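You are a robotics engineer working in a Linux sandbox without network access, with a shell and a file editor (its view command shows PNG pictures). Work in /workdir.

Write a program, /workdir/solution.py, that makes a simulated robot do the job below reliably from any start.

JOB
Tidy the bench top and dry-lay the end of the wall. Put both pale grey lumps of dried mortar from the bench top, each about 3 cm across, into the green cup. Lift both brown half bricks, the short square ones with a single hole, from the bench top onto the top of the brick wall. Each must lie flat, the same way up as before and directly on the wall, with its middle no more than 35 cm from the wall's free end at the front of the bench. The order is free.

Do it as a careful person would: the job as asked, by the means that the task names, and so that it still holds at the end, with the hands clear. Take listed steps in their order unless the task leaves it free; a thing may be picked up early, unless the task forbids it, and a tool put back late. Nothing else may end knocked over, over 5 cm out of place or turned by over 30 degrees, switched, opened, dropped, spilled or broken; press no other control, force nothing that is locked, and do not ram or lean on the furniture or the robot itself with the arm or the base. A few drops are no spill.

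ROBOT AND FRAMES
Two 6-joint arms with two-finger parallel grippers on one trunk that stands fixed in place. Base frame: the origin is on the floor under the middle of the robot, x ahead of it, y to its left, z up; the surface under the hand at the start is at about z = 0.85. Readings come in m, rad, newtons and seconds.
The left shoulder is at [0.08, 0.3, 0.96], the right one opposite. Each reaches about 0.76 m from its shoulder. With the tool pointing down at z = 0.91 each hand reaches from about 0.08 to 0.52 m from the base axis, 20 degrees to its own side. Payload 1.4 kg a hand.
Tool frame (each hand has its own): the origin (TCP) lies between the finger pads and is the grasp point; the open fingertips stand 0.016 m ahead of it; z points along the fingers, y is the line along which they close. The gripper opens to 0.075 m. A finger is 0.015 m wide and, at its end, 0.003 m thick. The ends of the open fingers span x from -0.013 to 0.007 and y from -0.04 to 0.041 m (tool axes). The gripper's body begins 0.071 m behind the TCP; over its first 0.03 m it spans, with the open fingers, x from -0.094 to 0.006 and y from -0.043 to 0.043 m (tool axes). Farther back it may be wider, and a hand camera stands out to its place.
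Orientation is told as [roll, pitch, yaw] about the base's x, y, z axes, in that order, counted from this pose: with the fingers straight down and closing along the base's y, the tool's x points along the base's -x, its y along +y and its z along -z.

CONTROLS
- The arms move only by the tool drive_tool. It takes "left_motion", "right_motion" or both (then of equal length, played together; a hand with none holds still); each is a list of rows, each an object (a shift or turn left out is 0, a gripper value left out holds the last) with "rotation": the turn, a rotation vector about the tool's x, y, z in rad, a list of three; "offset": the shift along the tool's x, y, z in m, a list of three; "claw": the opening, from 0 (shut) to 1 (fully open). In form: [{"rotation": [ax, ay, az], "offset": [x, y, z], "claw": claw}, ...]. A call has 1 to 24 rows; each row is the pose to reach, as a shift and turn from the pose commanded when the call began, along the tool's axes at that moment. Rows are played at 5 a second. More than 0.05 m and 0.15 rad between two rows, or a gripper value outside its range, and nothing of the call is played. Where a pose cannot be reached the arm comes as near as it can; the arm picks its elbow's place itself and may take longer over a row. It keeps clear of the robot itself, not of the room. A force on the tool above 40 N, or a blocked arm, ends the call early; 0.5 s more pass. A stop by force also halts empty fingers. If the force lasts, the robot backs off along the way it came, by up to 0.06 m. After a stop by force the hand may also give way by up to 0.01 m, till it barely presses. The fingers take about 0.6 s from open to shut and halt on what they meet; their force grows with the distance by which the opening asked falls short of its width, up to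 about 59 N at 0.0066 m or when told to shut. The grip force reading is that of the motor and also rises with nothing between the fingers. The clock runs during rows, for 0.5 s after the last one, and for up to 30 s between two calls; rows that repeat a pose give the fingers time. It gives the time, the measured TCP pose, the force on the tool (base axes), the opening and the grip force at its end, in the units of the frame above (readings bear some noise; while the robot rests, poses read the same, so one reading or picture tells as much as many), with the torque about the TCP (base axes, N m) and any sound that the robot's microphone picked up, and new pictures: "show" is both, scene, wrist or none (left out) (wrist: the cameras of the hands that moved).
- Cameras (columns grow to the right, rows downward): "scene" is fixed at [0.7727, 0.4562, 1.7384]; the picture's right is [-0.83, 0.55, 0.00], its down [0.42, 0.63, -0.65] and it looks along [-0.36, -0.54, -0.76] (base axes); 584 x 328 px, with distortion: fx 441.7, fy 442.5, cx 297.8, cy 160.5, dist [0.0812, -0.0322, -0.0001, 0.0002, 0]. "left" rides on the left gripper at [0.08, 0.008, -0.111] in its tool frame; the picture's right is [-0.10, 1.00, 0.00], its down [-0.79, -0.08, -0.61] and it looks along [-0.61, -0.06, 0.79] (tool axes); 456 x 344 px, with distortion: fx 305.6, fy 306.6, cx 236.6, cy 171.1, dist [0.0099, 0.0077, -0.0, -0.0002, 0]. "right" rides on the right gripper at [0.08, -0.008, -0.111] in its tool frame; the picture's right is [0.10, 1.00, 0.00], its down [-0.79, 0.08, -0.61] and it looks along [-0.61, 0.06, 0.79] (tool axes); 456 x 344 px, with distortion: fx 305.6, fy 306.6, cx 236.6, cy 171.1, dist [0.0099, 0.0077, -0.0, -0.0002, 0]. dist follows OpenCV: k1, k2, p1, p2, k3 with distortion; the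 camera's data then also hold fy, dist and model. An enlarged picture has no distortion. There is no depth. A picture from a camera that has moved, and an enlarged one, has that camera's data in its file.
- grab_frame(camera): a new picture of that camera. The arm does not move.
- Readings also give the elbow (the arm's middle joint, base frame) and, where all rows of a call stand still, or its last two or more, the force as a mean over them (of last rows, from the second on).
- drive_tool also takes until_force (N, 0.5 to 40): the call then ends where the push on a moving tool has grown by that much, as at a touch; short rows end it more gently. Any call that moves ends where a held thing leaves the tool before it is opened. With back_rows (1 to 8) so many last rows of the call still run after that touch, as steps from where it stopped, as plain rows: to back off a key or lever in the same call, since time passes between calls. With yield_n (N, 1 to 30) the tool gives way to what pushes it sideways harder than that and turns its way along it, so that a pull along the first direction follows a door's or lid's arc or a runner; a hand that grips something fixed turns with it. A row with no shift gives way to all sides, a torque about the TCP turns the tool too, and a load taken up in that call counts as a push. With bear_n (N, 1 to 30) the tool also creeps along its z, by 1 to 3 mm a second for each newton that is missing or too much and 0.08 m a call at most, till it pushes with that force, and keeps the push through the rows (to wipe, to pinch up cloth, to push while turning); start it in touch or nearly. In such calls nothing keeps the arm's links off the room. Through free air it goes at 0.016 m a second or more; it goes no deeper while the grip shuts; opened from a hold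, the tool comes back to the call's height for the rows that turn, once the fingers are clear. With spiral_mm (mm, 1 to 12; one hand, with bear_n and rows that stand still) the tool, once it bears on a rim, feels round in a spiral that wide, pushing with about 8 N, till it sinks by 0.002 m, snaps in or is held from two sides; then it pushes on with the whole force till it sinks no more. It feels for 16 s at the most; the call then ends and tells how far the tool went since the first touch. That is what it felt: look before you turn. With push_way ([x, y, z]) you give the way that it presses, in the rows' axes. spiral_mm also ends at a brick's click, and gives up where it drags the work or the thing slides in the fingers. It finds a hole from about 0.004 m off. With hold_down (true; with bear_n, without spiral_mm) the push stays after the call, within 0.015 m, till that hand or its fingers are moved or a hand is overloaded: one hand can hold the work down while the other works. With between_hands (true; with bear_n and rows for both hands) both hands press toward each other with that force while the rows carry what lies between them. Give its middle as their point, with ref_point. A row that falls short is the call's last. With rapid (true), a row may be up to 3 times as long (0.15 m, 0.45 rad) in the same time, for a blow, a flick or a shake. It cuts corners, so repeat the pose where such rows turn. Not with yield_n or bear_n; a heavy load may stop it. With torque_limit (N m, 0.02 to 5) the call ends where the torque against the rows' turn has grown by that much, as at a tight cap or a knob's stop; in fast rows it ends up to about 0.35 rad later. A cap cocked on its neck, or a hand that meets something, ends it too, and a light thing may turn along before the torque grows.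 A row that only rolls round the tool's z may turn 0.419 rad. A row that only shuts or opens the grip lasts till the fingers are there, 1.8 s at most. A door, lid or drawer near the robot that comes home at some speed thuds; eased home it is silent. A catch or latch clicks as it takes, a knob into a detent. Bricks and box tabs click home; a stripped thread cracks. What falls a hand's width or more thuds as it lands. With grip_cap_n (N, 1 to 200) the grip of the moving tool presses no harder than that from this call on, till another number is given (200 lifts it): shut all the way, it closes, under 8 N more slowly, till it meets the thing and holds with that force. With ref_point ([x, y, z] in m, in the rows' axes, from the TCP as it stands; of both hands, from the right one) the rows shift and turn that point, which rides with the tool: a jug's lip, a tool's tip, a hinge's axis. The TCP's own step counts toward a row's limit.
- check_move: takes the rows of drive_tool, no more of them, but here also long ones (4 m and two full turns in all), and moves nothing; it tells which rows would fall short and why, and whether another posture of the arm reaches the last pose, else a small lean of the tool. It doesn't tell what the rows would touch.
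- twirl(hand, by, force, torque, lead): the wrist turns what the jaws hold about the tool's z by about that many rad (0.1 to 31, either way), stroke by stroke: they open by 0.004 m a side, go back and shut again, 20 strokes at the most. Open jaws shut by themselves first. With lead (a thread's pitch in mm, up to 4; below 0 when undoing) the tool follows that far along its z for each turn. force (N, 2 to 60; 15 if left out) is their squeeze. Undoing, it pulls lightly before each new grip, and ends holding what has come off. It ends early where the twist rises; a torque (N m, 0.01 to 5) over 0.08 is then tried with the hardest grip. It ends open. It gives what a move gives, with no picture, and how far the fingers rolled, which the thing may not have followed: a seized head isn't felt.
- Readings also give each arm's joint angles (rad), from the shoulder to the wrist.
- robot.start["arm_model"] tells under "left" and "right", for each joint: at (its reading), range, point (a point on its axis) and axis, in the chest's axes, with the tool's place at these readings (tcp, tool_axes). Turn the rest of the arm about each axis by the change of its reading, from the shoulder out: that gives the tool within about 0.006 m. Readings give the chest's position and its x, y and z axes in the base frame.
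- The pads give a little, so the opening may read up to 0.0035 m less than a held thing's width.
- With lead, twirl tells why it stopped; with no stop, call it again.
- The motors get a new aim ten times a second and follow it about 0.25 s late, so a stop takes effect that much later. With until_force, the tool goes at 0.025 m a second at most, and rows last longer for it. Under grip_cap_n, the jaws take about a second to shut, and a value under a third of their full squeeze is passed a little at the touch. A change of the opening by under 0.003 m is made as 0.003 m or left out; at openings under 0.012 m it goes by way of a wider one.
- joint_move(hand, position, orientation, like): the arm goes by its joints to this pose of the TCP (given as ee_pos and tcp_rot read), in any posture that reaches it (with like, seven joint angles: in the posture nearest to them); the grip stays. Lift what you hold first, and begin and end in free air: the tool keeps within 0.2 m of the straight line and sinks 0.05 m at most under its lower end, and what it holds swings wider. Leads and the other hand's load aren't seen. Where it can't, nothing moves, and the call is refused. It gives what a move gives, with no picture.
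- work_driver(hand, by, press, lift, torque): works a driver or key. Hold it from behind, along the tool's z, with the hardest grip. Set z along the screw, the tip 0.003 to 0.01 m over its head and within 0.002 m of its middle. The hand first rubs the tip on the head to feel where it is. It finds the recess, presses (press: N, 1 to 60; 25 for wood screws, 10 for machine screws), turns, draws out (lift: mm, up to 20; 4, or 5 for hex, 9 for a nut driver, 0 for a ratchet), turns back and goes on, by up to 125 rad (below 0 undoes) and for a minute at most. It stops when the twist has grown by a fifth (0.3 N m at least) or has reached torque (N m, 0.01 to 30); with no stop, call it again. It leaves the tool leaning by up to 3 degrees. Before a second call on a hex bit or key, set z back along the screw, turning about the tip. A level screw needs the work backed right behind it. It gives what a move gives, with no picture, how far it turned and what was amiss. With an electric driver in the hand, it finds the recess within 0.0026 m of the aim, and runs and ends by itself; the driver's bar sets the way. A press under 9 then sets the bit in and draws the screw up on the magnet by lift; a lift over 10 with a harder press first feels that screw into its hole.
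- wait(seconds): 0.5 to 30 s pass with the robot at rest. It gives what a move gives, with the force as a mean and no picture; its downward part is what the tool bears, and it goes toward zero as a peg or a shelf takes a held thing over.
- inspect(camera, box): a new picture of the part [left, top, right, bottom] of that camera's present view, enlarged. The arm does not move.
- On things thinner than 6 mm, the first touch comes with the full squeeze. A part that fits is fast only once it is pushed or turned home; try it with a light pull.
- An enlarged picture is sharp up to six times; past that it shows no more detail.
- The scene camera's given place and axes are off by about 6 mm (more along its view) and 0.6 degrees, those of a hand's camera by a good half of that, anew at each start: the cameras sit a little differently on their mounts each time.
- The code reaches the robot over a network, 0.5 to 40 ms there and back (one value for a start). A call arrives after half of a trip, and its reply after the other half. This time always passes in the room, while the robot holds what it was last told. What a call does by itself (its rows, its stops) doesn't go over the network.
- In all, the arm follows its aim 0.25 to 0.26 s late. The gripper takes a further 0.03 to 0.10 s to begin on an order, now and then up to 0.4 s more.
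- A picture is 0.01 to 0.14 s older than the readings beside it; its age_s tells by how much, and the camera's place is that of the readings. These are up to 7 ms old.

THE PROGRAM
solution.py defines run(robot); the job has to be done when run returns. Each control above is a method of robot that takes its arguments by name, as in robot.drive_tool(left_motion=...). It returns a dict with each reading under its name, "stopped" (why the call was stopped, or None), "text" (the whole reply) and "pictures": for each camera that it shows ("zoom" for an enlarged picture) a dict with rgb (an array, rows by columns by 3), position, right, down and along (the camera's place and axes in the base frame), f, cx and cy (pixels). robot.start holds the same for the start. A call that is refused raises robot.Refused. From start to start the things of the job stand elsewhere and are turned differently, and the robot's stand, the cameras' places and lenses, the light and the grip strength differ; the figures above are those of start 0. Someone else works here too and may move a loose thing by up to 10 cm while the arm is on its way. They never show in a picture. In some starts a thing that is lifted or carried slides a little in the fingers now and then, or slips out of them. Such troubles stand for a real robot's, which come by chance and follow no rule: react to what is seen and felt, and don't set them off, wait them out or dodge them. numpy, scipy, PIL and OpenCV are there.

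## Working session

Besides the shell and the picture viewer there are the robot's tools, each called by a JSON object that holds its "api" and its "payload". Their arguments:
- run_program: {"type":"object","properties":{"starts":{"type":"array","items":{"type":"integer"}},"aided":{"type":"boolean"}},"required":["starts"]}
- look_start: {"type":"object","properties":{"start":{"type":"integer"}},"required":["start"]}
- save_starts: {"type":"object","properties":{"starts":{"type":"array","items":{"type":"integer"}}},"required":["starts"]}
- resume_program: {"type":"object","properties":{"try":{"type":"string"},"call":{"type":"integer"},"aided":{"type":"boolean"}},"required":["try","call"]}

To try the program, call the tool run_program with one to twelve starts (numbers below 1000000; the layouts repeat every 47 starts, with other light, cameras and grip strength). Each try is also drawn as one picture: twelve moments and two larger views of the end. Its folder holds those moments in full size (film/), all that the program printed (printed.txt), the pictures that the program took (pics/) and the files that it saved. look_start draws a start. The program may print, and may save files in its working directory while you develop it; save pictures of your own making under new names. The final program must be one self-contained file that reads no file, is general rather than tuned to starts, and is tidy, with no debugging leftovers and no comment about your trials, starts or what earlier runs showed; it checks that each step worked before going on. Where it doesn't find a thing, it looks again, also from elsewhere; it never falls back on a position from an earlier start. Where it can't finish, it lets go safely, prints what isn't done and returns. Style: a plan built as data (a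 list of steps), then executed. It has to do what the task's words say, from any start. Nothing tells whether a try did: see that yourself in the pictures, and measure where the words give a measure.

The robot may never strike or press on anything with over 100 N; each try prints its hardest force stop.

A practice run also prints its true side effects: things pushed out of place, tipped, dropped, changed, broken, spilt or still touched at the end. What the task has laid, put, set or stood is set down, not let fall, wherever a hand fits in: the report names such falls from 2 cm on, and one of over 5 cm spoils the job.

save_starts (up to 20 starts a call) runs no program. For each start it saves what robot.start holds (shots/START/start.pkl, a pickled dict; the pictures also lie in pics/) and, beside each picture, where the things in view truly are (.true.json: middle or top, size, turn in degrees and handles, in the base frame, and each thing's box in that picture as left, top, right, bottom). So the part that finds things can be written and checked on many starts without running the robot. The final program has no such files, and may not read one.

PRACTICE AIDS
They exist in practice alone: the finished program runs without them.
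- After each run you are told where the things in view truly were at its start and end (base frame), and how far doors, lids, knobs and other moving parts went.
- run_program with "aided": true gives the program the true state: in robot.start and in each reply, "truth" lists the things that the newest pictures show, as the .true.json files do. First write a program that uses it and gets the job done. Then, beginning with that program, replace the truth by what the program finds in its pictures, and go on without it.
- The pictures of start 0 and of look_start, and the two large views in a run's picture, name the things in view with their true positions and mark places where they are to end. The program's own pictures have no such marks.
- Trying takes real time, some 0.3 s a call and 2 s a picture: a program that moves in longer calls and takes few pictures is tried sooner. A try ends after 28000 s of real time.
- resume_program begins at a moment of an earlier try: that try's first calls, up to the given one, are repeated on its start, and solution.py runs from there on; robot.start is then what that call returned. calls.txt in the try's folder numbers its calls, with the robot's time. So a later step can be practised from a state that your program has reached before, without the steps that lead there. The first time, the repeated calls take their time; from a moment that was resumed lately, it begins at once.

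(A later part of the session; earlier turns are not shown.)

```bash
cd /workdir && cat parts/8_job.py
```

```text
# ---------------------------------------------------------------- the job

class Job:
    """What is known of the bench, and the actions that the plan is made of.

    Things are mapped as the right hand finds the wall. A hand's own view of a thing
    differs a little from the map, and the things round it are taken to differ alike.
    """

    def __init__(self, robot):
        self.robot = robot
        self.arms = {side: Arm(robot, side) for side in SHOULDER}
        self.wall, self.scene_error, self.seen = None, np.zeros(3), {}
        self.laid, self.unconfirmed, self.failures, self.lumps_in_cup = [], [], [], 0

    # Looking.

    def views(self):
        """The scene camera's view with the arms out of it, then views from the hands."""
        for arm in self.arms.values():
            arm.park()
        yield scene_mosaic(self.robot), self.scene_error
        for side, pose in LOOKOUTS:
            arm = self.arms[side]
            arm.open(FULL_OPENING)
            arm.travel(np.array(pose))
            view = arm.look()
            arm.park()
            yield view, np.zeros(3)

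    def survey(self, *wanted):
        """Map the bench afresh, from as many views as it takes to see the wanted things."""
        if self.wall is None:
            raise Impasse("the bench cannot be mapped without the wall")
        self.seen = {"bricks": list(self.unconfirmed), "lumps": [], "cups": [], "blocks": []}
        for view, error in self.views():
            for kind, things in self.things_in(view, error).items():
                self.seen[kind] += [thing for thing in things if all(
                    apart(thing.place, known.place) > 0.07 for known in self.seen[kind])]
            note("survey", {k: [t.place.round(3).tolist() for t in v] for k, v in self.seen.items()})  # DEV
            if all(self.candidates(kind, most_failures=1) for kind in wanted):
                return
        for kind in wanted:
            if not self.candidates(kind):
                raise Impasse(f"no view shows any {kind} that could be tried")

    def things_in(self, view, error):
        def mapped(things, nearest, farthest):
            moved = [thing.moved(-error) for thing in things]
            return [thing for thing in moved if nearest < self.wall.locate(thing.place)[1] < farthest]

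        cups = find_cups(view)
        lumps = [lump for lump in find_lumps(view) if not any(
            cup.side_gap(view.on_level(view.pixels(lump.place), cup.place[2])) < -0.002 for cup in cups)]
        lumps = [lump for lump in lumps
                 if any(apart(lump.place, shoulder) < FULL_REACH for shoulder in SHOULDER.values())]
        strays = [brick for brick in mapped(find_bricks(view, LAID_TOP), -0.06, 0.06)
                  if all(apart(brick.place, laid.place) > 0.06 for laid in self.laid)]
        return {"bricks": mapped(find_bricks(view, BRICK_TOP), 0.06, 0.8) + strays,
                "lumps": mapped(lumps, 0.1, 1), "cups": mapped(cups, 0.1, 1),
                "blocks": mapped(find_blocks(view), 0.12, 1)}

    def failures_at(self, thing):
        return sum(apart(thing.place, place) < 0.008 for place in self.failures)

    def candidates(self, kind, most_failures=3):
        """The things of a kind that have been tried least often where they now lie."""
        fewest = min([most_failures, *map(self.failures_at, self.seen[kind])])
        return [thing for thing in self.seen[kind] if self.failures_at(thing) == fewest]

    def obstacles(self, mapped, found=None):
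        """All that stands round a mapped thing, for a hand that has found it a little way off."""
        shift = np.clip((found or mapped).place - mapped.place, -0.025, 0.025)
        loose = [thing.moved(shift) for things in self.seen.values() for thing in things
                 if thing is not mapped]
        return loose + [thing.moved(shift * UP[:3]) for thing in self.laid + self.wall.obstacles()]

    def home_in(self, arm, mapped, spot, plan):
        """Look, plan and come nearer until the hand hovers over the start of its route."""
        attempt = self.failures_at(mapped)
        in_doubt = arm.taken_at is None and attempt == 0
        self.failures.append(mapped.place)
        arm.travel(lookout_pose(arm.side, mapped.place, [mapped] + self.obstacles(mapped), attempt))
        thing, favoured = mapped, None
        for tolerance, short in [(0.05, 0.012)] + 5 * [(0.036, 0.0)]:
            thing = spot(arm.look(), thing)
            note("spotted", thing.place, thing.yaw, "mapped", mapped.place)  # DEV
            if in_doubt and apart(thing.place, mapped.place) > tolerance:
                raise Setback("it is no longer where it was mapped")
            cost, route = plan(thing, self.obstacles(mapped, thing), favoured)
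            if cost == np.inf:
                raise Setback("there is no room or reach for the hand")
            if length((route[0] + HOVER * UP - arm.goal) * [1, 1, 0.7, 0.07, 0.07]) < 0.008:
                return thing, route
            favoured = route[0]
            arm.travel(favoured + HOVER * UP - short * forward(favoured))
            arm.settle(0.004, rounds=3)
        raise Setback("the looks at it do not agree")

    # The wall and the half bricks.

    def gauge_wall(self):
        """Find the wall, then measure its end from close by with the hand that lays the bricks."""
        for count, (view, _) in enumerate(self.views()):
            rough = find_wall(view)
            self.wall = rough and self.measure_wall(self.arms["right"], rough)
            if self.wall is not None:
                if count == 0:
                    self.scene_error = rough.end - self.wall.end
                    self.wall = replace(self.wall, heading=rough.heading)
                return
        raise Impasse("no view shows the wall's end")

    @staticmethod
    def measure_wall(arm, rough):
        """The end as seen from beside it, out of the hand's shade; the middle line from above."""
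        def seen_from(wall, along, aside):
            arm.travel(np.r_[wall.point(along, aside, 0.07), rough.heading, 0.3])
            return fit_wall(arm.look(), wall, [0.04, 0.05, 0.025, 0.12, 0.1])

        beside = seen_from(rough, -0.02, 0.06)
        above = beside and seen_from(beside, -0.04, 0.02)
        arm.park()
        return above and replace(above, end=above.point(above.locate(beside.end)[0]))

    def lay_brick(self, hardest=np.inf):
        self.survey("bricks")
        arm, plan = self.arms["right"], partial(plan_brick, self.wall)
        mapped = min(self.candidates("bricks"),
                     key=lambda brick: (plan(brick, self.obstacles(brick)).cost, brick.place[0]))
        if self.wall.carries(mapped) and self.confirm_laid(arm, mapped):
            return
        if self.is_worth_dragging(mapped, plan):
            self.drag_brick(arm, mapped)
            return
        if plan(mapped, self.obstacles(mapped)).cost > hardest:
            raise Impasse("it lies awkwardly, and is left until the lumps are out of its way")
        arm.open(PINCH_OPENING)
        brick = self.carry_brick(arm, *self.home_in(arm, mapped, spot_brick, plan))
        self.unconfirmed = [other for other in self.unconfirmed if other is not mapped] + [brick]
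        if not self.confirm_laid(arm, brick):
            raise Setback("the half brick is not seen lying squarely on the wall")

    def confirm_laid(self, arm, expected):
        """Look at a brick on the wall, and count it if it lies as it should."""
        arm.travel(lookout_pose(arm.side, expected.place, [expected] + self.obstacles(expected),
                                self.failures_at(expected)))
        try:
            brick = spot_brick(arm.look(), expected)
        except Setback:
            return False
        note("confirm", self.wall.locate(brick.place), brick.place[2] - LAID_TOP, brick.yaw)  # DEV
        if self.wall.carries(brick):
            self.laid.append(half_brick(at_level(brick.place[:2], LAID_TOP), brick.yaw))
            self.failures = []
            self.unconfirmed = [other for other in self.unconfirmed if other is not expected]
        return self.wall.carries(brick)

    def is_worth_dragging(self, brick, plan):
        """Whether the brick is much easier to pinch nearer by; two failures reverse the choice."""
        obstacles = self.obstacles(brick)
        cost, drag = plan(brick, obstacles).cost, plan_drag(self.wall, brick, obstacles).route
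        if drag is None or cost == np.inf:
            return drag is not None
        gain = cost - plan(brick.moved((drag[1] - drag[0])[:3]), obstacles).cost
        return gain > -AWKWARD and (cost > AWKWARD and gain > 0.1) != (self.failures_at(brick) > 1)

    def drag_brick(self, arm, mapped):
        """Spread the fingers in the brick's hole and slide it nearer, pressing lightly down."""
        arm.open(0.0)
        _, (hook, end) = self.home_in(arm, mapped, spot_brick, partial(plan_drag, self.wall))
        arm.insert(hook)
        try:
            arm.bear(-3.0)
            arm.open(0.02, force=20)
            arm.play(trace([hook, end], 0.006), load=-6.0)
        finally:
            arm.relax()
            arm.open(0.0)
            arm.move(arm.goal + HOVER * UP, step=0.006)

    def carry_brick(self, arm, brick, route):
        """Pinch the brick, take it along the route and let go; gives it as it should then lie."""
        take, give = route[0], route[-1]
        arm.insert(take)
        arm.take(PINCH_WIDTHS)
        arm.bear(BRICK_WEIGHT)
        arm.move(route[1], step=0.006)
        arm.settle(0.006, rounds=3)
        climbs = np.diff(route[1:-1, 2]) > 0.001
        for leg in np.split(route[2:-1], 1 + np.flatnonzero(climbs[:-1] & ~climbs[1:])):
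            arm.move(*leg, step=0.02, trim=np.zeros(6))
            if arm.place[2] < arm.goal[2] - 0.006:
                arm.settle(0.006, rounds=2)
        if apart(arm.place, give) > 0.03 or arm.settle(0.003, rounds=4) > 0.015:
            raise Setback("something is in the half brick's way")
        arm.move(give - 0.006 * UP, step=0.005)
        arm.bear(0.0)
        if abs(arm.place[2] - give[2]) > 0.02:
            arm.bear(BRICK_WEIGHT)
            raise Setback("the half brick did not come to rest at the wall's height")
        arm.relax()
        arm.let_go(PINCH_OPENING)
        arm.move(give + HOVER * UP, step=0.006)
        hole = give[:3] + tool_axes(give) @ ((brick.place - take[:3]) @ tool_axes(take))
        return half_brick(at_level(hole[:2], LAID_TOP), self.wall.heading)

    # The lumps and the cup.

    def bin_lump(self):
        self.survey("lumps", "cups")
        cup = self.seen["cups"][0]
        at_cup = {side: plan_cup(side, 0.026, cup, self.obstacles(cup)).cost for side in self.arms}
        by_relay = min(at_cup.values()) + 0.6
        if by_relay == np.inf:
            raise Impasse("neither hand reaches into the cup")
        costs = {(lump, side): (plan_lump(side, lump, self.obstacles(lump)).cost
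                                + min(at_cup[side], by_relay))
                 for lump in self.candidates("lumps")[:2] for side in self.arms}
        lump, side = min(costs, key=costs.get)
        self.take_lump(self.arms[side], lump)
        self.seen["lumps"].remove(lump)
        if at_cup[side] > by_relay:
            self.pass_lump_on(self.arms[side], cup)
        else:
            self.set_into_cup(self.arms[side], cup)

    def take_lump(self, arm, mapped):
        """Feel for the bench at either side of the lump, centre the fingers on it and grip."""
        arm.open(LUMP_OPENING)
        lump, (pose,) = self.home_in(arm, mapped, spot_lump, partial(plan_lump, arm.side))
        offset, drift, trim = pose - np.r_[lump.place, 0, 0], np.zeros(5), arm.trim
        for tolerance in (0.002, 0.0025, 0.003, 0.01):
            level = lump.place[2] + arm.touch_down(pose - drift)
            drift[:2] += arm.place[:2] - pose[:2]
            lump = replace(lump, place=arm.view.on_level(arm.view.pixels(lump.place), level))
            pose = offset + np.r_[lump.place, 0, 0]
            note("close", level - LUMP_Z, lump.place, (pose[:3] - arm.place) * 1000)  # DEV
            if level > LUMP_Z + 0.02:
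                raise Setback("the hand came to rest above the bench")
            if length(frame(pose[3]) @ (pose[:2] - arm.place[:2]) * [1, 0.5]) < tolerance:
                break
            arm.move(arm.pose + 0.02 * UP, pose + HOVER * UP, step=0.01, load=0.0, trim=trim)
            lump = spot_lump(arm.look(), lump)
        else:
            raise Setback("the fingers do not come down beside the lump")
        self.dbg = 2 * lump.radius, frame(pose[3]) @ (arm.place - pose[:3])[:2], arm.place  # DEV
        for eased in LIGHT_PRESS * np.arange(3):
            arm.open(0.0, LUMP_SQUEEZE)
            if arm.opening < WIDEST_LUMP:
                break
            arm.bear(eased)
        arm.take((min(1.55 * lump.radius, 0.022), WIDEST_LUMP), LUMP_SQUEEZE)
        self.dbg += arm.opening, arm.place  # DEV
        arm.move(pose + HOVER * UP, step=0.01, load=0.0)

    def pass_lump_on(self, arm, cup):
        """Set the lump down where the hand that reaches the cup can take it."""
        cost, (pose,) = plan_relay(arm.side, self.wall, [cup] + self.obstacles(cup))
        if cost == np.inf:
            raise Setback("there is no free spot between the hands")
        arm.travel(pose + HOVER * UP)
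        arm.touch_down(pose)
        arm.let_go(LUMP_OPENING)

    def set_into_cup(self, arm, mapped):
        """Lower the lump to the cup's floor and let go, opening no wider than the cup allows."""
        width = arm.opening
        plan = partial(plan_cup, arm.side, width)
        cup, (mouth, pose) = self.home_in(arm, mapped, spot_cup, plan)
        self.failures.pop()
        arm.move(mouth - 0.008 * UP, step=0.01)
        for _ in range(3):
            arm.settle()
            arm.move(pose, step=0.006)
            if arm.settle(0.003, rounds=2) > 0.025:
                raise Setback("the hand did not get down into the cup")
            for rise in (0.012, 0.035):
                arm.let_go(width + 0.008)
                arm.open(arm.opening - 0.0035)
                arm.move(pose + rise * UP, step=0.008)
            arm.open(0.0, LUMP_SQUEEZE)
            width = arm.opening
            if width < EMPTY_OPENING:
                break
        arm.move(mouth + HOVER * UP, step=0.008)
        arm.open(FULL_OPENING)  # DEV
        if apart(spot_cup(arm.look(), cup).place, pose) > CUP_FOOT_RADIUS:
            raise Setback("the cup is not where the lump was set down")
        self.lumps_in_cup += 1

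    def let_go_safely(self):
        for arm in self.arms.values():
            for _ in range(3):
                try:
                    arm.put_back()
                    arm.park()
                    break
                except (Setback, self.robot.Refused) as trouble:
                    print(f"While clearing the {arm.side} hand: {trouble}")
                    arm.take_stock()


Step = namedtuple("Step", "aim action is_done")
LAY_IF_EASY = partial(Job.lay_brick, hardest=0.5)
PLAN = [
    Step("gauge the wall's end", Job.gauge_wall, lambda job: job.wall is not None),
    Step("lay one half brick on the wall", LAY_IF_EASY, lambda job: len(job.laid) >= 1),
    Step("lay the other half brick on the wall", LAY_IF_EASY, lambda job: len(job.laid) >= 2),
    Step("put one lump into the cup", Job.bin_lump, lambda job: job.lumps_in_cup >= 1),
    Step("put the other lump into the cup", Job.bin_lump, lambda job: job.lumps_in_cup >= 2),
    Step("lay one half brick on the wall", Job.lay_brick, lambda job: len(job.laid) >= 1),
    Step("lay the other half brick on the wall", Job.lay_brick, lambda job: len(job.laid) >= 2),
]


def carry_out(job, step):
    """Try a step until it has worked, with the hands clear after each try."""
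    for _ in range(TRIES):
        if step.is_done(job):
            return
        try:
            note("=====", step.aim)  # DEV
            step.action(job)
        except (Setback, job.robot.Refused) as trouble:
            print(f"Could not yet {step.aim}: {trouble}")
            note("!!!!!", trouble)  # DEV
            if isinstance(trouble, Impasse):
                return
        finally:
            job.let_go_safely()


def run(robot):
    job = Job(robot)
    for _ in range(PASSES):
        job.failures.clear()
        for step in PLAN:
            carry_out(job, step)
    left = dict.fromkeys(step.aim for step in PLAN if not step.is_done(job))
    print("Not done: " + "; ".join(left) if left else "The job is done.")
```

```bash
cd /workdir && cat parts/7_plan.py
```

```text
# ---------------------------------------------------------------- choosing poses

def choices(*ranges):
    """One array for each range, which together run through all combinations."""
    return [values.ravel() for values in np.meshgrid(*ranges)]


def hand_points(opening):
    """Points on the outside of the fingers, their rails, the camera and the wrist (tool axes)."""
    fingers = [(x, side * (opening / 2 + 0.003 + taper * back), 0.016 - back)
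               for back in np.linspace(0, 0.075, 13) for side in (-1, 1)
               for x, taper in np.linspace((0.006, 0.33), (-0.005 - 0.9 * back, 0.25), 3)]
    rails = product((-0.094, -0.044, 0.006), (-0.043, 0, 0.043), (-0.06,))
    camera = product((0.069, 0.105), (-0.026, 0.026), (-0.101, -0.137))
    wrist = at_level(0.09 * AROUND[12:37:4], 0) - LINKS[5]
    return np.array([*fingers, *rails, *camera, *wrist])


def riding(poses, points):
    """Where points that are given in tool axes lie at each pose."""
    return poses[..., None, :3] + points @ tool_axes(poses).swapaxes(-1, -2)


def clearance(poses, points, obstacles):
    placed = riding(poses, points)
    return np.min([np.ones(len(poses))] + [thing.gap(placed).min(axis=1) for thing in obstacles], 0)


def workable(side, poses, rise=HOVER):
    return reachable(side, poses) & reachable(side, poses + rise * UP, spare=0.6)


def finger_poses(point, depth, heading, lean, aside=0.0):
    """Poses with the fingers that deep past the point's level, and centred on it at that level."""
    cos, sin = np.cos(lean), np.sin(lean)
    drop = 0.016 * cos + 0.006 * sin - depth
    rear, front = (drop - 0.006 * sin) / cos, (drop + 0.0194 * sin) / (cos + 0.9 * sin)
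    local = np.c_[0.45 * front - 0.0067, 0 * lean - aside, (rear + front) / 2]
    poses = np.c_[0 * local, heading + 0 * lean, lean]
    poses[:, :3] = point - np.einsum("nij,nj->ni", tool_axes(poses), local)
    return poses


def lookout_pose(side, point, obstacles, attempt=0):
    """A pose at travelling height with the point well in view; another at each attempt."""
    back, aside, turn, lean = choices(np.linspace(0, 0.3, 31), (0, 0.03, 0.06), (0, -0.35, 0.35),
                                      np.linspace(0.1, 0.7, 13))
    heading = bearing(point - SHOULDER[side]) + turn
    places = point[:2] - back[:, None] * unit(heading) + aside[:, None] * unit(heading + np.pi / 2)
    poses = np.c_[at_level(places, TRAVEL_Z), heading, lean]
    eyes = riding(poses, CAMERA_MOUNT[None])[:, 0]
    slant = np.arctan2(apart(eyes, point), eyes[:, 2] - point[2])
    good = (reachable(side, poses) & (slant > lean + CAMERA_SLANT - 0.2)
            & (clearance(poses, hand_points(FULL_OPENING), obstacles) > 0.025))
    if not good.any():
        raise Setback("the hand cannot get a view of it")
    costs = back + aside + 0.1 * lean + 0.3 * abs(turn - (0, -0.35, 0.35)[attempt % 3])
    return poses[good][costs[good].argmin()]


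def carry_route(corners, points, obstacles):
    """The lowest route by way of the corners on which the riding points clear the obstacles."""
    first, last = corners[0], corners[-1]
    poses = trace(corners, 0.015)
    poses[:, 2] = first[2]
    placed = riding(poses, points)
    gone = np.r_[0, np.cumsum(pose_distance(poses[1:], poses[:-1]))]
    rise = np.r_[np.zeros(len(poses) - 1), last[2] - first[2]].clip(0)
    for thing in obstacles:
        gaps = thing.side_gap(placed)
        over = gaps < np.minimum(max(gaps[0].min() - 0.002, 0.002) + 0.3 * gone, 0.02)[:, None]
        rise = np.maximum(rise, (over * (thing.place[2] + thing.above - placed[..., 2])).max(axis=1))
    poses[:, 2] += CARRY_GAP + (rise - 1.5 * abs(gone[:, None] - gone)).max(axis=1)
    return np.vstack([first, poses, last])


def depth_in_hole(lean):
    """How deep a finger goes into a brick's hole; less so when it leans far."""
    return 0.02 - 0.022 * np.clip(lean - 0.78, 0, None)


def brick_foot(brick):
    square = AROUND[::2] / abs(AROUND[::2]).max(axis=1, keepdims=True)
    return brick.place + at_level(BRICK_HALF * square @ frame(brick.yaw), -BRICK_HEIGHT)


def plan_brick(wall, brick, obstacles, favoured=None):
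    """The cheapest route, from pinch to release, that takes the brick onto the wall."""
    turn, lean = choices(np.arange(-2, 2) * np.pi / 2, np.linspace(0.15, 1.0, 18))
    depth, hand, foot = depth_in_hole(lean), hand_points(PINCH_OPENING), brick_foot(brick)

    def trouble(poses, *added):
        room = clearance(poses, hand, [*obstacles, *added])
        twist = np.clip(abs(joints_at("right", poses)[:, 4:]) - 0.6, 0, None).sum(axis=1)
        cost = 30 * np.clip(0.014 - room, 0, None) + 0.2 * twist
        return np.where(workable("right", poses) & (room > 0), cost, np.inf)

    takes = finger_poses(brick.place, depth, brick.yaw % (np.pi / 2) + turn, lean, PINCH_ASIDE)
    level = brick.place[2] + (0 if wall.is_under(brick.place) else LAID_TOP - BRICK_TOP)
    slots = wall.free_slots(obstacles)
    gives = [finger_poses(at_level(slot.place[:2], level), depth, slot.yaw, lean, PINCH_ASIDE)
             for slot in slots]
    at_slots = [trouble(poses) + 0.2 * rank for rank, poses in enumerate(gives)]
    if len(slots) == len(SLOTS):
        # Filling the near slot first may bar the way to the far one.
        at_slots[1] += min(trouble(gives[0], slots[1].moved([0, 0, 0.006])).min(), 2)
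    costs = trouble(takes) + 0.3 * abs(lean - 0.4) + 3 * np.clip(lean - 0.75, 0, None)
    if favoured is not None:
        costs += np.minimum(length(takes[:, 3:] - favoured[3:]) + 4 * apart(takes, favoured), 0.2)
    costs = np.ravel([costs + at_slot for at_slot in at_slots])
    best = Choice(np.inf, None)
    for index in np.argsort(costs)[:40]:
        if costs[index] >= best.cost:
            break
        take, give = takes[index % len(takes)], np.vstack(gives)[index]
        points = np.vstack([hand, (foot - take[:3]) @ tool_axes(take)])
        for away, beside in product([(0, 0), *(0.06 * AROUND[12:37:6])], (0.0, 0.11)):
            corners = [take, take + [*away, 0, 0, 0], give + [0, beside, 0, 0, 0], give]
            route = carry_route(corners, points, obstacles)
            climb = route[:, 2].max() - max(take[2], give[2]) - CARRY_GAP
            detour = length(np.diff(route[:, :3], axis=0)).sum() - apart(take, give)
            cost = costs[index] + 3 * climb + 0.4 * detour
            if cost < best.cost and reachable("right", route, spare=0.5).all():
                best = Choice(cost, route)
    return best


def plan_drag(wall, brick, obstacles, favoured=None):
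    """A route on which shut fingers in the brick's hole draw it nearer, clear of all else."""
    heading = bearing(brick.place - SHOULDER["right"])
    leans = np.arange(0.3 if favoured is None else favoured[4], 1.2, 0.05)
    hooks = finger_poses(brick.place, depth_in_hole(leans) - 0.003, heading, leans)
    best = Choice(np.inf, None)
    for hook, turn, far in product(hooks[workable("right", hooks)][:1], np.linspace(-1.2, 1.2, 17),
                                   (0.05, 0.075, 0.1)):
        shift = np.r_[-far * unit(heading + turn), 0]
        route = np.linspace(hook, hook + np.r_[shift, 0, 0], 11)
        swept = brick_foot(brick) + (route - hook)[:, None, :3]
        gaps = np.array([thing.side_gap(swept).min(axis=1) for thing in obstacles]).clip(max=0.025)
        cost = abs(apart(route[-1], SHOULDER["right"]) - EASY_REACH) - 2 * gaps[:, -1].min()
        if (cost < best.cost and (gaps > gaps[:, :1] - 0.004).all()
                and wall.has_bench_under(brick.place + shift) and workable("right", route).all()
                and clearance(route, hand_points(0.02), obstacles).min() > 0.005):
            best = Choice(cost, route[[0, -1]])
    return best


def plan_lump(side, lump, obstacles, favoured=None):
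    """The roomiest pose with the fingertips on the bench at either side of the lump."""
    turn, lean = choices(np.linspace(-1.6, 1.6, 33), np.linspace(0.0, 0.9, 19))
    heading = bearing(lump.place - SHOULDER[side]) + turn
    middle = lump.place + at_level(0.0045 * unit(heading), 0)
    poses = finger_poses(middle, LUMP_RISE, heading, lean)
    sight_line = np.linspace(0.3, 1, 5)[:, None] * CAMERA_MOUNT
    room = clearance(poses, np.vstack([hand_points(LUMP_OPENING), sight_line]), obstacles)
    costs = 30 * np.clip(0.022 - room, 0, None) + 0.7 * abs(lean - 0.3) + 0.04 * turn**2
    costs += 0.15 * np.sin(heading - lump.yaw)**2
    if favoured is not None:
        costs += np.minimum(0.5 * length(poses[:, 3:] - favoured[3:]), 0.15)
    costs[~(workable(side, poses) & (room > -0.005))] = np.inf
    return Choice(costs.min(), poses[[costs.argmin()]])


def plan_relay(side, wall, obstacles):
    """The pose that sets a lump down on the roomiest spot that both hands reach."""
    spots = np.transpose(choices(np.linspace(0.34, 0.5, 9), np.linspace(-0.1, 0.1, 11), [LUMP_Z]))
    room = np.min([thing.side_gap(spots) for thing in obstacles], axis=0).clip(max=0.08)
    worth = room - 0.1 * length(spots[:, :2]) + [wall.has_bench_under(spot) for spot in spots]
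    return plan_lump(side, Thing(spots[worth.argmax()]), obstacles)


def plan_cup(side, width, cup, obstacles, favoured=None):
    """A route from the cup's mouth down as near to its floor as the hand fits in."""
    turn, lean, ahead, height = choices(np.linspace(-0.8, 0.8, 5), np.linspace(0.25, 0.9, 14),
                                        np.linspace(-0.003, 0.018, 8), np.linspace(0.008, 0.04, 17))
    heading = bearing(cup.place - SHOULDER[side]) + turn
    spots = cup.place + np.c_[ahead[:, None] * unit(heading), height + CUP_FLOOR - CUP_HEIGHT]
    poses = finger_poses(spots + [0, 0, LUMP_RISE], LUMP_RISE, heading, lean)
    hand = hand_points(width + 0.006)
    placed = riding(poses, hand[hand[:, 0] < 0.01]) - cup.place
    bore = CUP_BORE_RADIUS + placed[..., 2].clip(max=0) * (CUP_RIM_RADIUS - CUP_FOOT_RADIUS) / CUP_HEIGHT
    room = past_corner(bore - length(placed[..., :2]), placed[..., 2]).min(axis=1)
    room = np.minimum(room, clearance(poses, hand, obstacles) - 0.005)
    costs = 100 * np.clip(0.003 - room, 0, None) + 10 * height + 0.1 * lean + 0.08 * turn**2
    costs += 30 * np.clip(height - 0.018, 0, None)
    if favoured is not None:
        costs += np.minimum(0.5 * length(poses[:, 3:] - favoured[3:]), 0.15)
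    costs[~(workable(side, poses, CUP_HEIGHT) & (room > 0))] = np.inf
    note("cup room", room[costs.argmin()], height[costs.argmin()], ahead[costs.argmin()])  # DEV
    floor = poses[costs.argmin()]
    return Choice(costs.min(), [floor + (cup.place[2] - 0.013 - floor[2]) * UP, floor])
```

```bash
cd /workdir && cat parts/3_kin.py parts/4_arm.py
```

```text
# ---------------------------------------------------------------- kinematics

def tool_axes(pose):
    return Rotation.from_euler("ZY", pose[..., 3:5] * [1, -1]).as_matrix() @ POINTING_DOWN


def forward(pose):
    return np.r_[unit(pose[3]), 0, 0, 0]


def solve_joints(side, place, axes):
    """Joint angles for tool poses; beyond the reach the elbow comes out nearly straight."""
    wrist = place - axes @ LINKS[5] - SHOULDER[side]
    swing = np.arctan2(wrist[..., 1], wrist[..., 0])
    local = Rotation.from_rotvec(-swing[..., None] * JOINT_AXES[0]).as_matrix() @ axes
    pitch = np.arctan2(local[..., 0, 2], local[..., 2, 2]) % (2 * np.pi)
    yaw = -np.arcsin(np.clip(local[..., 1, 2], -1, 1))
    roll = np.arctan2(local[..., 1, 0], local[..., 1, 1])
    out = length(wrist[..., :2]) - LINKS[0, 0] - LINKS[3, 2] * np.sin(pitch)
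    rise = wrist[..., 2] - LINKS[3, 2] * np.cos(pitch)
    upper, fore = length(LINKS[1:3])
    stretch = (out**2 + rise**2 - upper**2 - fore**2) / (2 * upper * fore)
    bend = np.arccos(np.clip(stretch, -1, 0.98))
    lift = np.arctan2(out, rise) - np.arctan2(fore * np.sin(bend), upper + fore * np.cos(bend))
    elbow = bend - np.arctan2(LINKS[2, 0], LINKS[2, 2])
    return np.stack([swing, lift, elbow, pitch - lift - elbow, yaw, roll], axis=-1)


def joints_at(side, poses):
    return solve_joints(side, poses[..., :3], tool_axes(poses))


def reachable(side, poses, spare=1.0):
    """Which poses the arm reaches; spare keeps room for later corrections."""
    joints = joints_at(side, poses)
    margin = spare * np.array([0.1, 0.1, 0.28, 0.06, 0.1, 0.1])
    return ((joints > JOINT_LOW + margin) & (joints < JOINT_HIGH - margin)).all(axis=-1)


def follow_chain(side, joints):
    """The tool's place and axes, and how fast each joint raises the tool."""
    place, axes, hinges = SHOULDER[side], np.eye(3), []
    for angle, axis, link in zip(joints, JOINT_AXES, LINKS):
        hinges.append((place, axes @ axis))
        axes = axes @ Rotation.from_rotvec(angle * axis).as_matrix()
        place = place + axes @ link
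    return place, axes, np.array([np.cross(axis, place - at)[2] for at, axis in hinges])


def pose_distance(a, b):
    return np.maximum(length((a - b)[..., :3]), 0.3 * length((a - b)[..., 3:]))


def trace(corners, step):
    """Poses along the straight legs between the corners, the first one included."""
    poses = [corners[0]]
    for a, b in zip(corners, corners[1:]):
        poses.extend(np.linspace(a, b, int(pose_distance(a, b) / step) + 2)[1:])
    return np.array(poses)


def risen(side, pose):
    """The pose raised for travel, leaning more or drawn in where the reach asks for it."""
    inward = np.r_[SHOULDER[side][:2] - pose[:2], 0, 0, 0]
    change = [0, 0, 0, 0, 1.0] if pose[4] < 0.3 else 0.2 * inward / length(inward)
    options = pose + UP * max(TRAVEL_Z - pose[2], 0) + np.outer(np.linspace(0, 1, 41), change)
    return options[np.argmax(reachable(side, options, spare=0.6))]


# ---------------------------------------------------------------- one arm

class Arm:
    """Drives one soft arm: aims above the goal by the sag under a load and trims out the rest."""

    def __init__(self, robot, side):
        self.robot, self.side, self.reading = robot, side, robot.start
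        self.load, self.taken_at, self.view = 0.0, None, None
        self.mount_evidence = -length(MOUNT_ERRORS)
        self.take_stock()

    @property
    def place(self):
        return np.array(self.reading[self.side + "_ee_pos"])

    @property
    def axes(self):
        turn = Rotation.from_euler("xyz", self.reading[self.side + "_tcp_rot"])
        return turn.as_matrix() @ POINTING_DOWN

    @property
    def pose(self):
        _, pitch, yaw = self.reading[self.side + "_tcp_rot"]
        return np.r_[self.place, yaw, -pitch]

    @property
    def opening(self):
        return self.reading[self.side + "_grip_width"]

    def sag(self, joints, load):
        return load * follow_chain(self.side, joints)[2] / STIFFNESS

    def take_stock(self):
        """Start afresh from where the arm is."""
        joints = solve_joints(self.side, self.place, self.axes)
        self.command = joints + self.sag(joints, self.load)
        self.goal, self.trim = self.pose, joints - joints_at(self.side, self.pose)

    def drive(self, rows, **options):
        self.reading = self.robot.drive_tool(**{self.side + "_motion": rows}, **options)
        self.nrows = len(rows)  # DEV
        [(note("LEANT", x), print("LEANT", x, self.goal.round(3))) for x in self.reading["text"].split("\n") if "leant" in x]  # DEV

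    def check(self):
        """Make sure that the last motion ran to its end, and that nothing has left the hand."""
        note("   ", self.side, self.nrows, "goal", self.goal, "miss", ((self.pose - self.goal) * 1000).round(), "w", self.opening, "F", self.reading[self.side + "_wrist_force"], self.reading["stopped"] or "", self.reading.get("sound") or "")  # DEV
        if self.reading["stopped"]:
            reason = self.reading["stopped"]
            self.reading = self.robot.wait(seconds=1.0)
            if self.opening < EMPTY_OPENING:
                self.load, self.taken_at = 0.0, None
            self.take_stock()
            raise Setback(reason)
        if self.taken_at is not None and self.opening < EMPTY_OPENING:
            self.taken_at = None
            self.bear(0.0)
            raise Setback(f"the {self.side} hand has lost what it held")

    def play(self, poses, load=None, trim=None):
        """Pass through the poses, one a row, while load and trim change evenly to those given."""
        loads, trims = (np.linspace(now, now if then is None else then, len(poses) + 1)[1:]
                        for now, then in ((self.load, load), (self.trim, trim)))
        commands = trims + [joints + self.sag(joints, weight)
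                            for joints, weight in zip(joints_at(self.side, poses), loads)]
        for first in range(0, len(poses), 24):
            origin, start_axes, _ = follow_chain(self.side, self.command)
            rows = []
            for command in commands[first:first + 24]:
                place, axes, _ = follow_chain(self.side, command)
                turn = Rotation.from_matrix(start_axes.T @ axes)
                rows.append({"offset": ((place - origin) @ start_axes).tolist(),
                             "rotation": turn.as_rotvec().tolist()})
            self.drive(rows)
            last = first + len(rows) - 1
            self.command, self.goal = commands[last], poses[last]
            self.load, self.trim = loads[last], trims[last]
            self.check()

    def move(self, *corners, step=0.025, **changes):
        poses = trace([self.goal, *corners], step)
        self.play(np.vstack([poses[1:], poses[-1]]), **changes)

    def travel(self, pose):
        """Go to the pose, over the top of everything unless it is close by."""
        if pose_distance(self.goal, pose) < 0.025:
            self.move(pose, step=0.012)
        else:
            self.move(risen(self.side, self.goal), risen(self.side, pose), pose,
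                      load=max(self.load, 0.0), trim=np.zeros(6))

    def bear(self, load):
        """Take up a load or hand it over to its support, without moving."""
        if load != self.load:
            self.play(np.tile(self.goal, (8, 1)), load)

    def relax(self, press=0.0):
        """Bring the command to where the arm is, so that it pushes straight down or not at all."""
        trim = solve_joints(self.side, self.place, self.axes) - joints_at(self.side, self.pose)
        self.play(np.linspace(self.goal, self.pose, 9)[1:], -press, trim)

    def settle(self, within=0.002, rounds=6):
        """Trim the command until the tool is at its goal; gives the distance that is left."""
        for _ in range(rounds):
            if length(self.place - self.goal[:3]) < within:
                break
            miss = joints_at(self.side, self.goal) - solve_joints(self.side, self.place, self.axes)
            self.trim = np.clip(self.trim + np.clip(miss, -0.03, 0.03), -0.05, 0.05)
            self.play(np.tile(self.goal, (2, 1)))
        return length(self.place - self.goal[:3])

    def insert(self, pose):
        """Go down into a hole; a leaning finger enters short of its place, to miss the far rim."""
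        trim, ahead = self.trim, forward(pose)
        for seat in pose + np.outer([0.0, 0.007, -0.006], ahead):
            entry = seat - 0.006 * np.tan(pose[4]) * ahead
            self.move(entry + 0.027 * UP, step=0.008, trim=trim)
            self.settle(0.002, rounds=4)
            self.move(entry + 0.002 * UP, seat, step=0.005)
            if self.settle(0.002, rounds=4) < 0.007:
                return
        raise Setback("the finger did not go into the hole")

    def touch_down(self, pose):
        """Lower the fingertips until they rest; gives how far above the pose that is."""
        self.move(pose + 0.012 * UP, step=0.006)
        heights = [np.inf, self.place[2]]
        for _ in range(10):
            self.move(self.goal - 0.0055 * UP)
            heights.append(self.place[2])
            if heights[-3] - heights[-1] < 0.0025 and heights[-1] - self.goal[2] > 0.01:
                self.relax(LIGHT_PRESS)
                return self.place[2] - pose[2]
        raise Setback("the fingertips did not meet the bench")

    def open(self, opening, force=200):
        claw = float(np.clip(opening / FULL_OPENING, 0, 1))
        self.drive([{"claw": claw}] * 3, grip_cap_n=force)
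        self.check()

    def take(self, widths, force=200):
        self.open(0.0, force)
        if not widths[0] < self.opening < widths[1]:
            width = self.opening
            self.open(PINCH_OPENING)
            raise Setback(f"the fingers closed to {1000 * width:.0f} mm, which is no proper hold")
        self.taken_at = self.goal

    def let_go(self, opening):
        self.taken_at = None
        self.open(opening)

    def put_back(self):
        """Set down whatever is held where it was taken."""
        if self.taken_at is not None:
            self.travel(self.taken_at + CARRY_GAP * UP)
            self.move(self.taken_at - 0.004 * UP, step=0.006)
            self.bear(0.0)
            self.relax()
            self.let_go(PINCH_OPENING)

    def park(self):
        """Rise clear of the bench and fold the arm out of the scene camera's way."""
        parked = PARKED[self.side]
        if pose_distance(self.goal, parked) < 1e-6:
            return
        self.travel(parked)
        turn = Rotation.from_matrix(tool_axes(parked) @ POINTING_DOWN)
        self.reading = self.robot.joint_move(hand=self.side, position=parked[:3].tolist(),
                                             orientation=turn.as_euler("xyz").tolist())
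        self.command, self.trim = joints_at(self.side, parked), np.zeros(6)

    def look(self):
        """A view from the hand's camera, whose place is checked against the open fingers."""
        reply = self.robot.grab_frame(camera=self.side)
        note("look", [(t["name"], t.get("centre")) for t in reply.get("truth", []) if t["name"] in ("half brick", "mortar dropping", "mixing cup")])  # DEV
        self.view = View(reply["pictures"][self.side])
        if self.opening > 0.045:
            self.mount_evidence += fingertip_fit(self.view, self.place, self.axes, self.opening)
        self.view.eye += self.axes @ MOUNT_ERRORS[self.mount_evidence.argmax()]
        note("mount", MOUNT_ERRORS[self.mount_evidence.argmax()], self.mount_evidence.max())  # DEV
        return self.view
```

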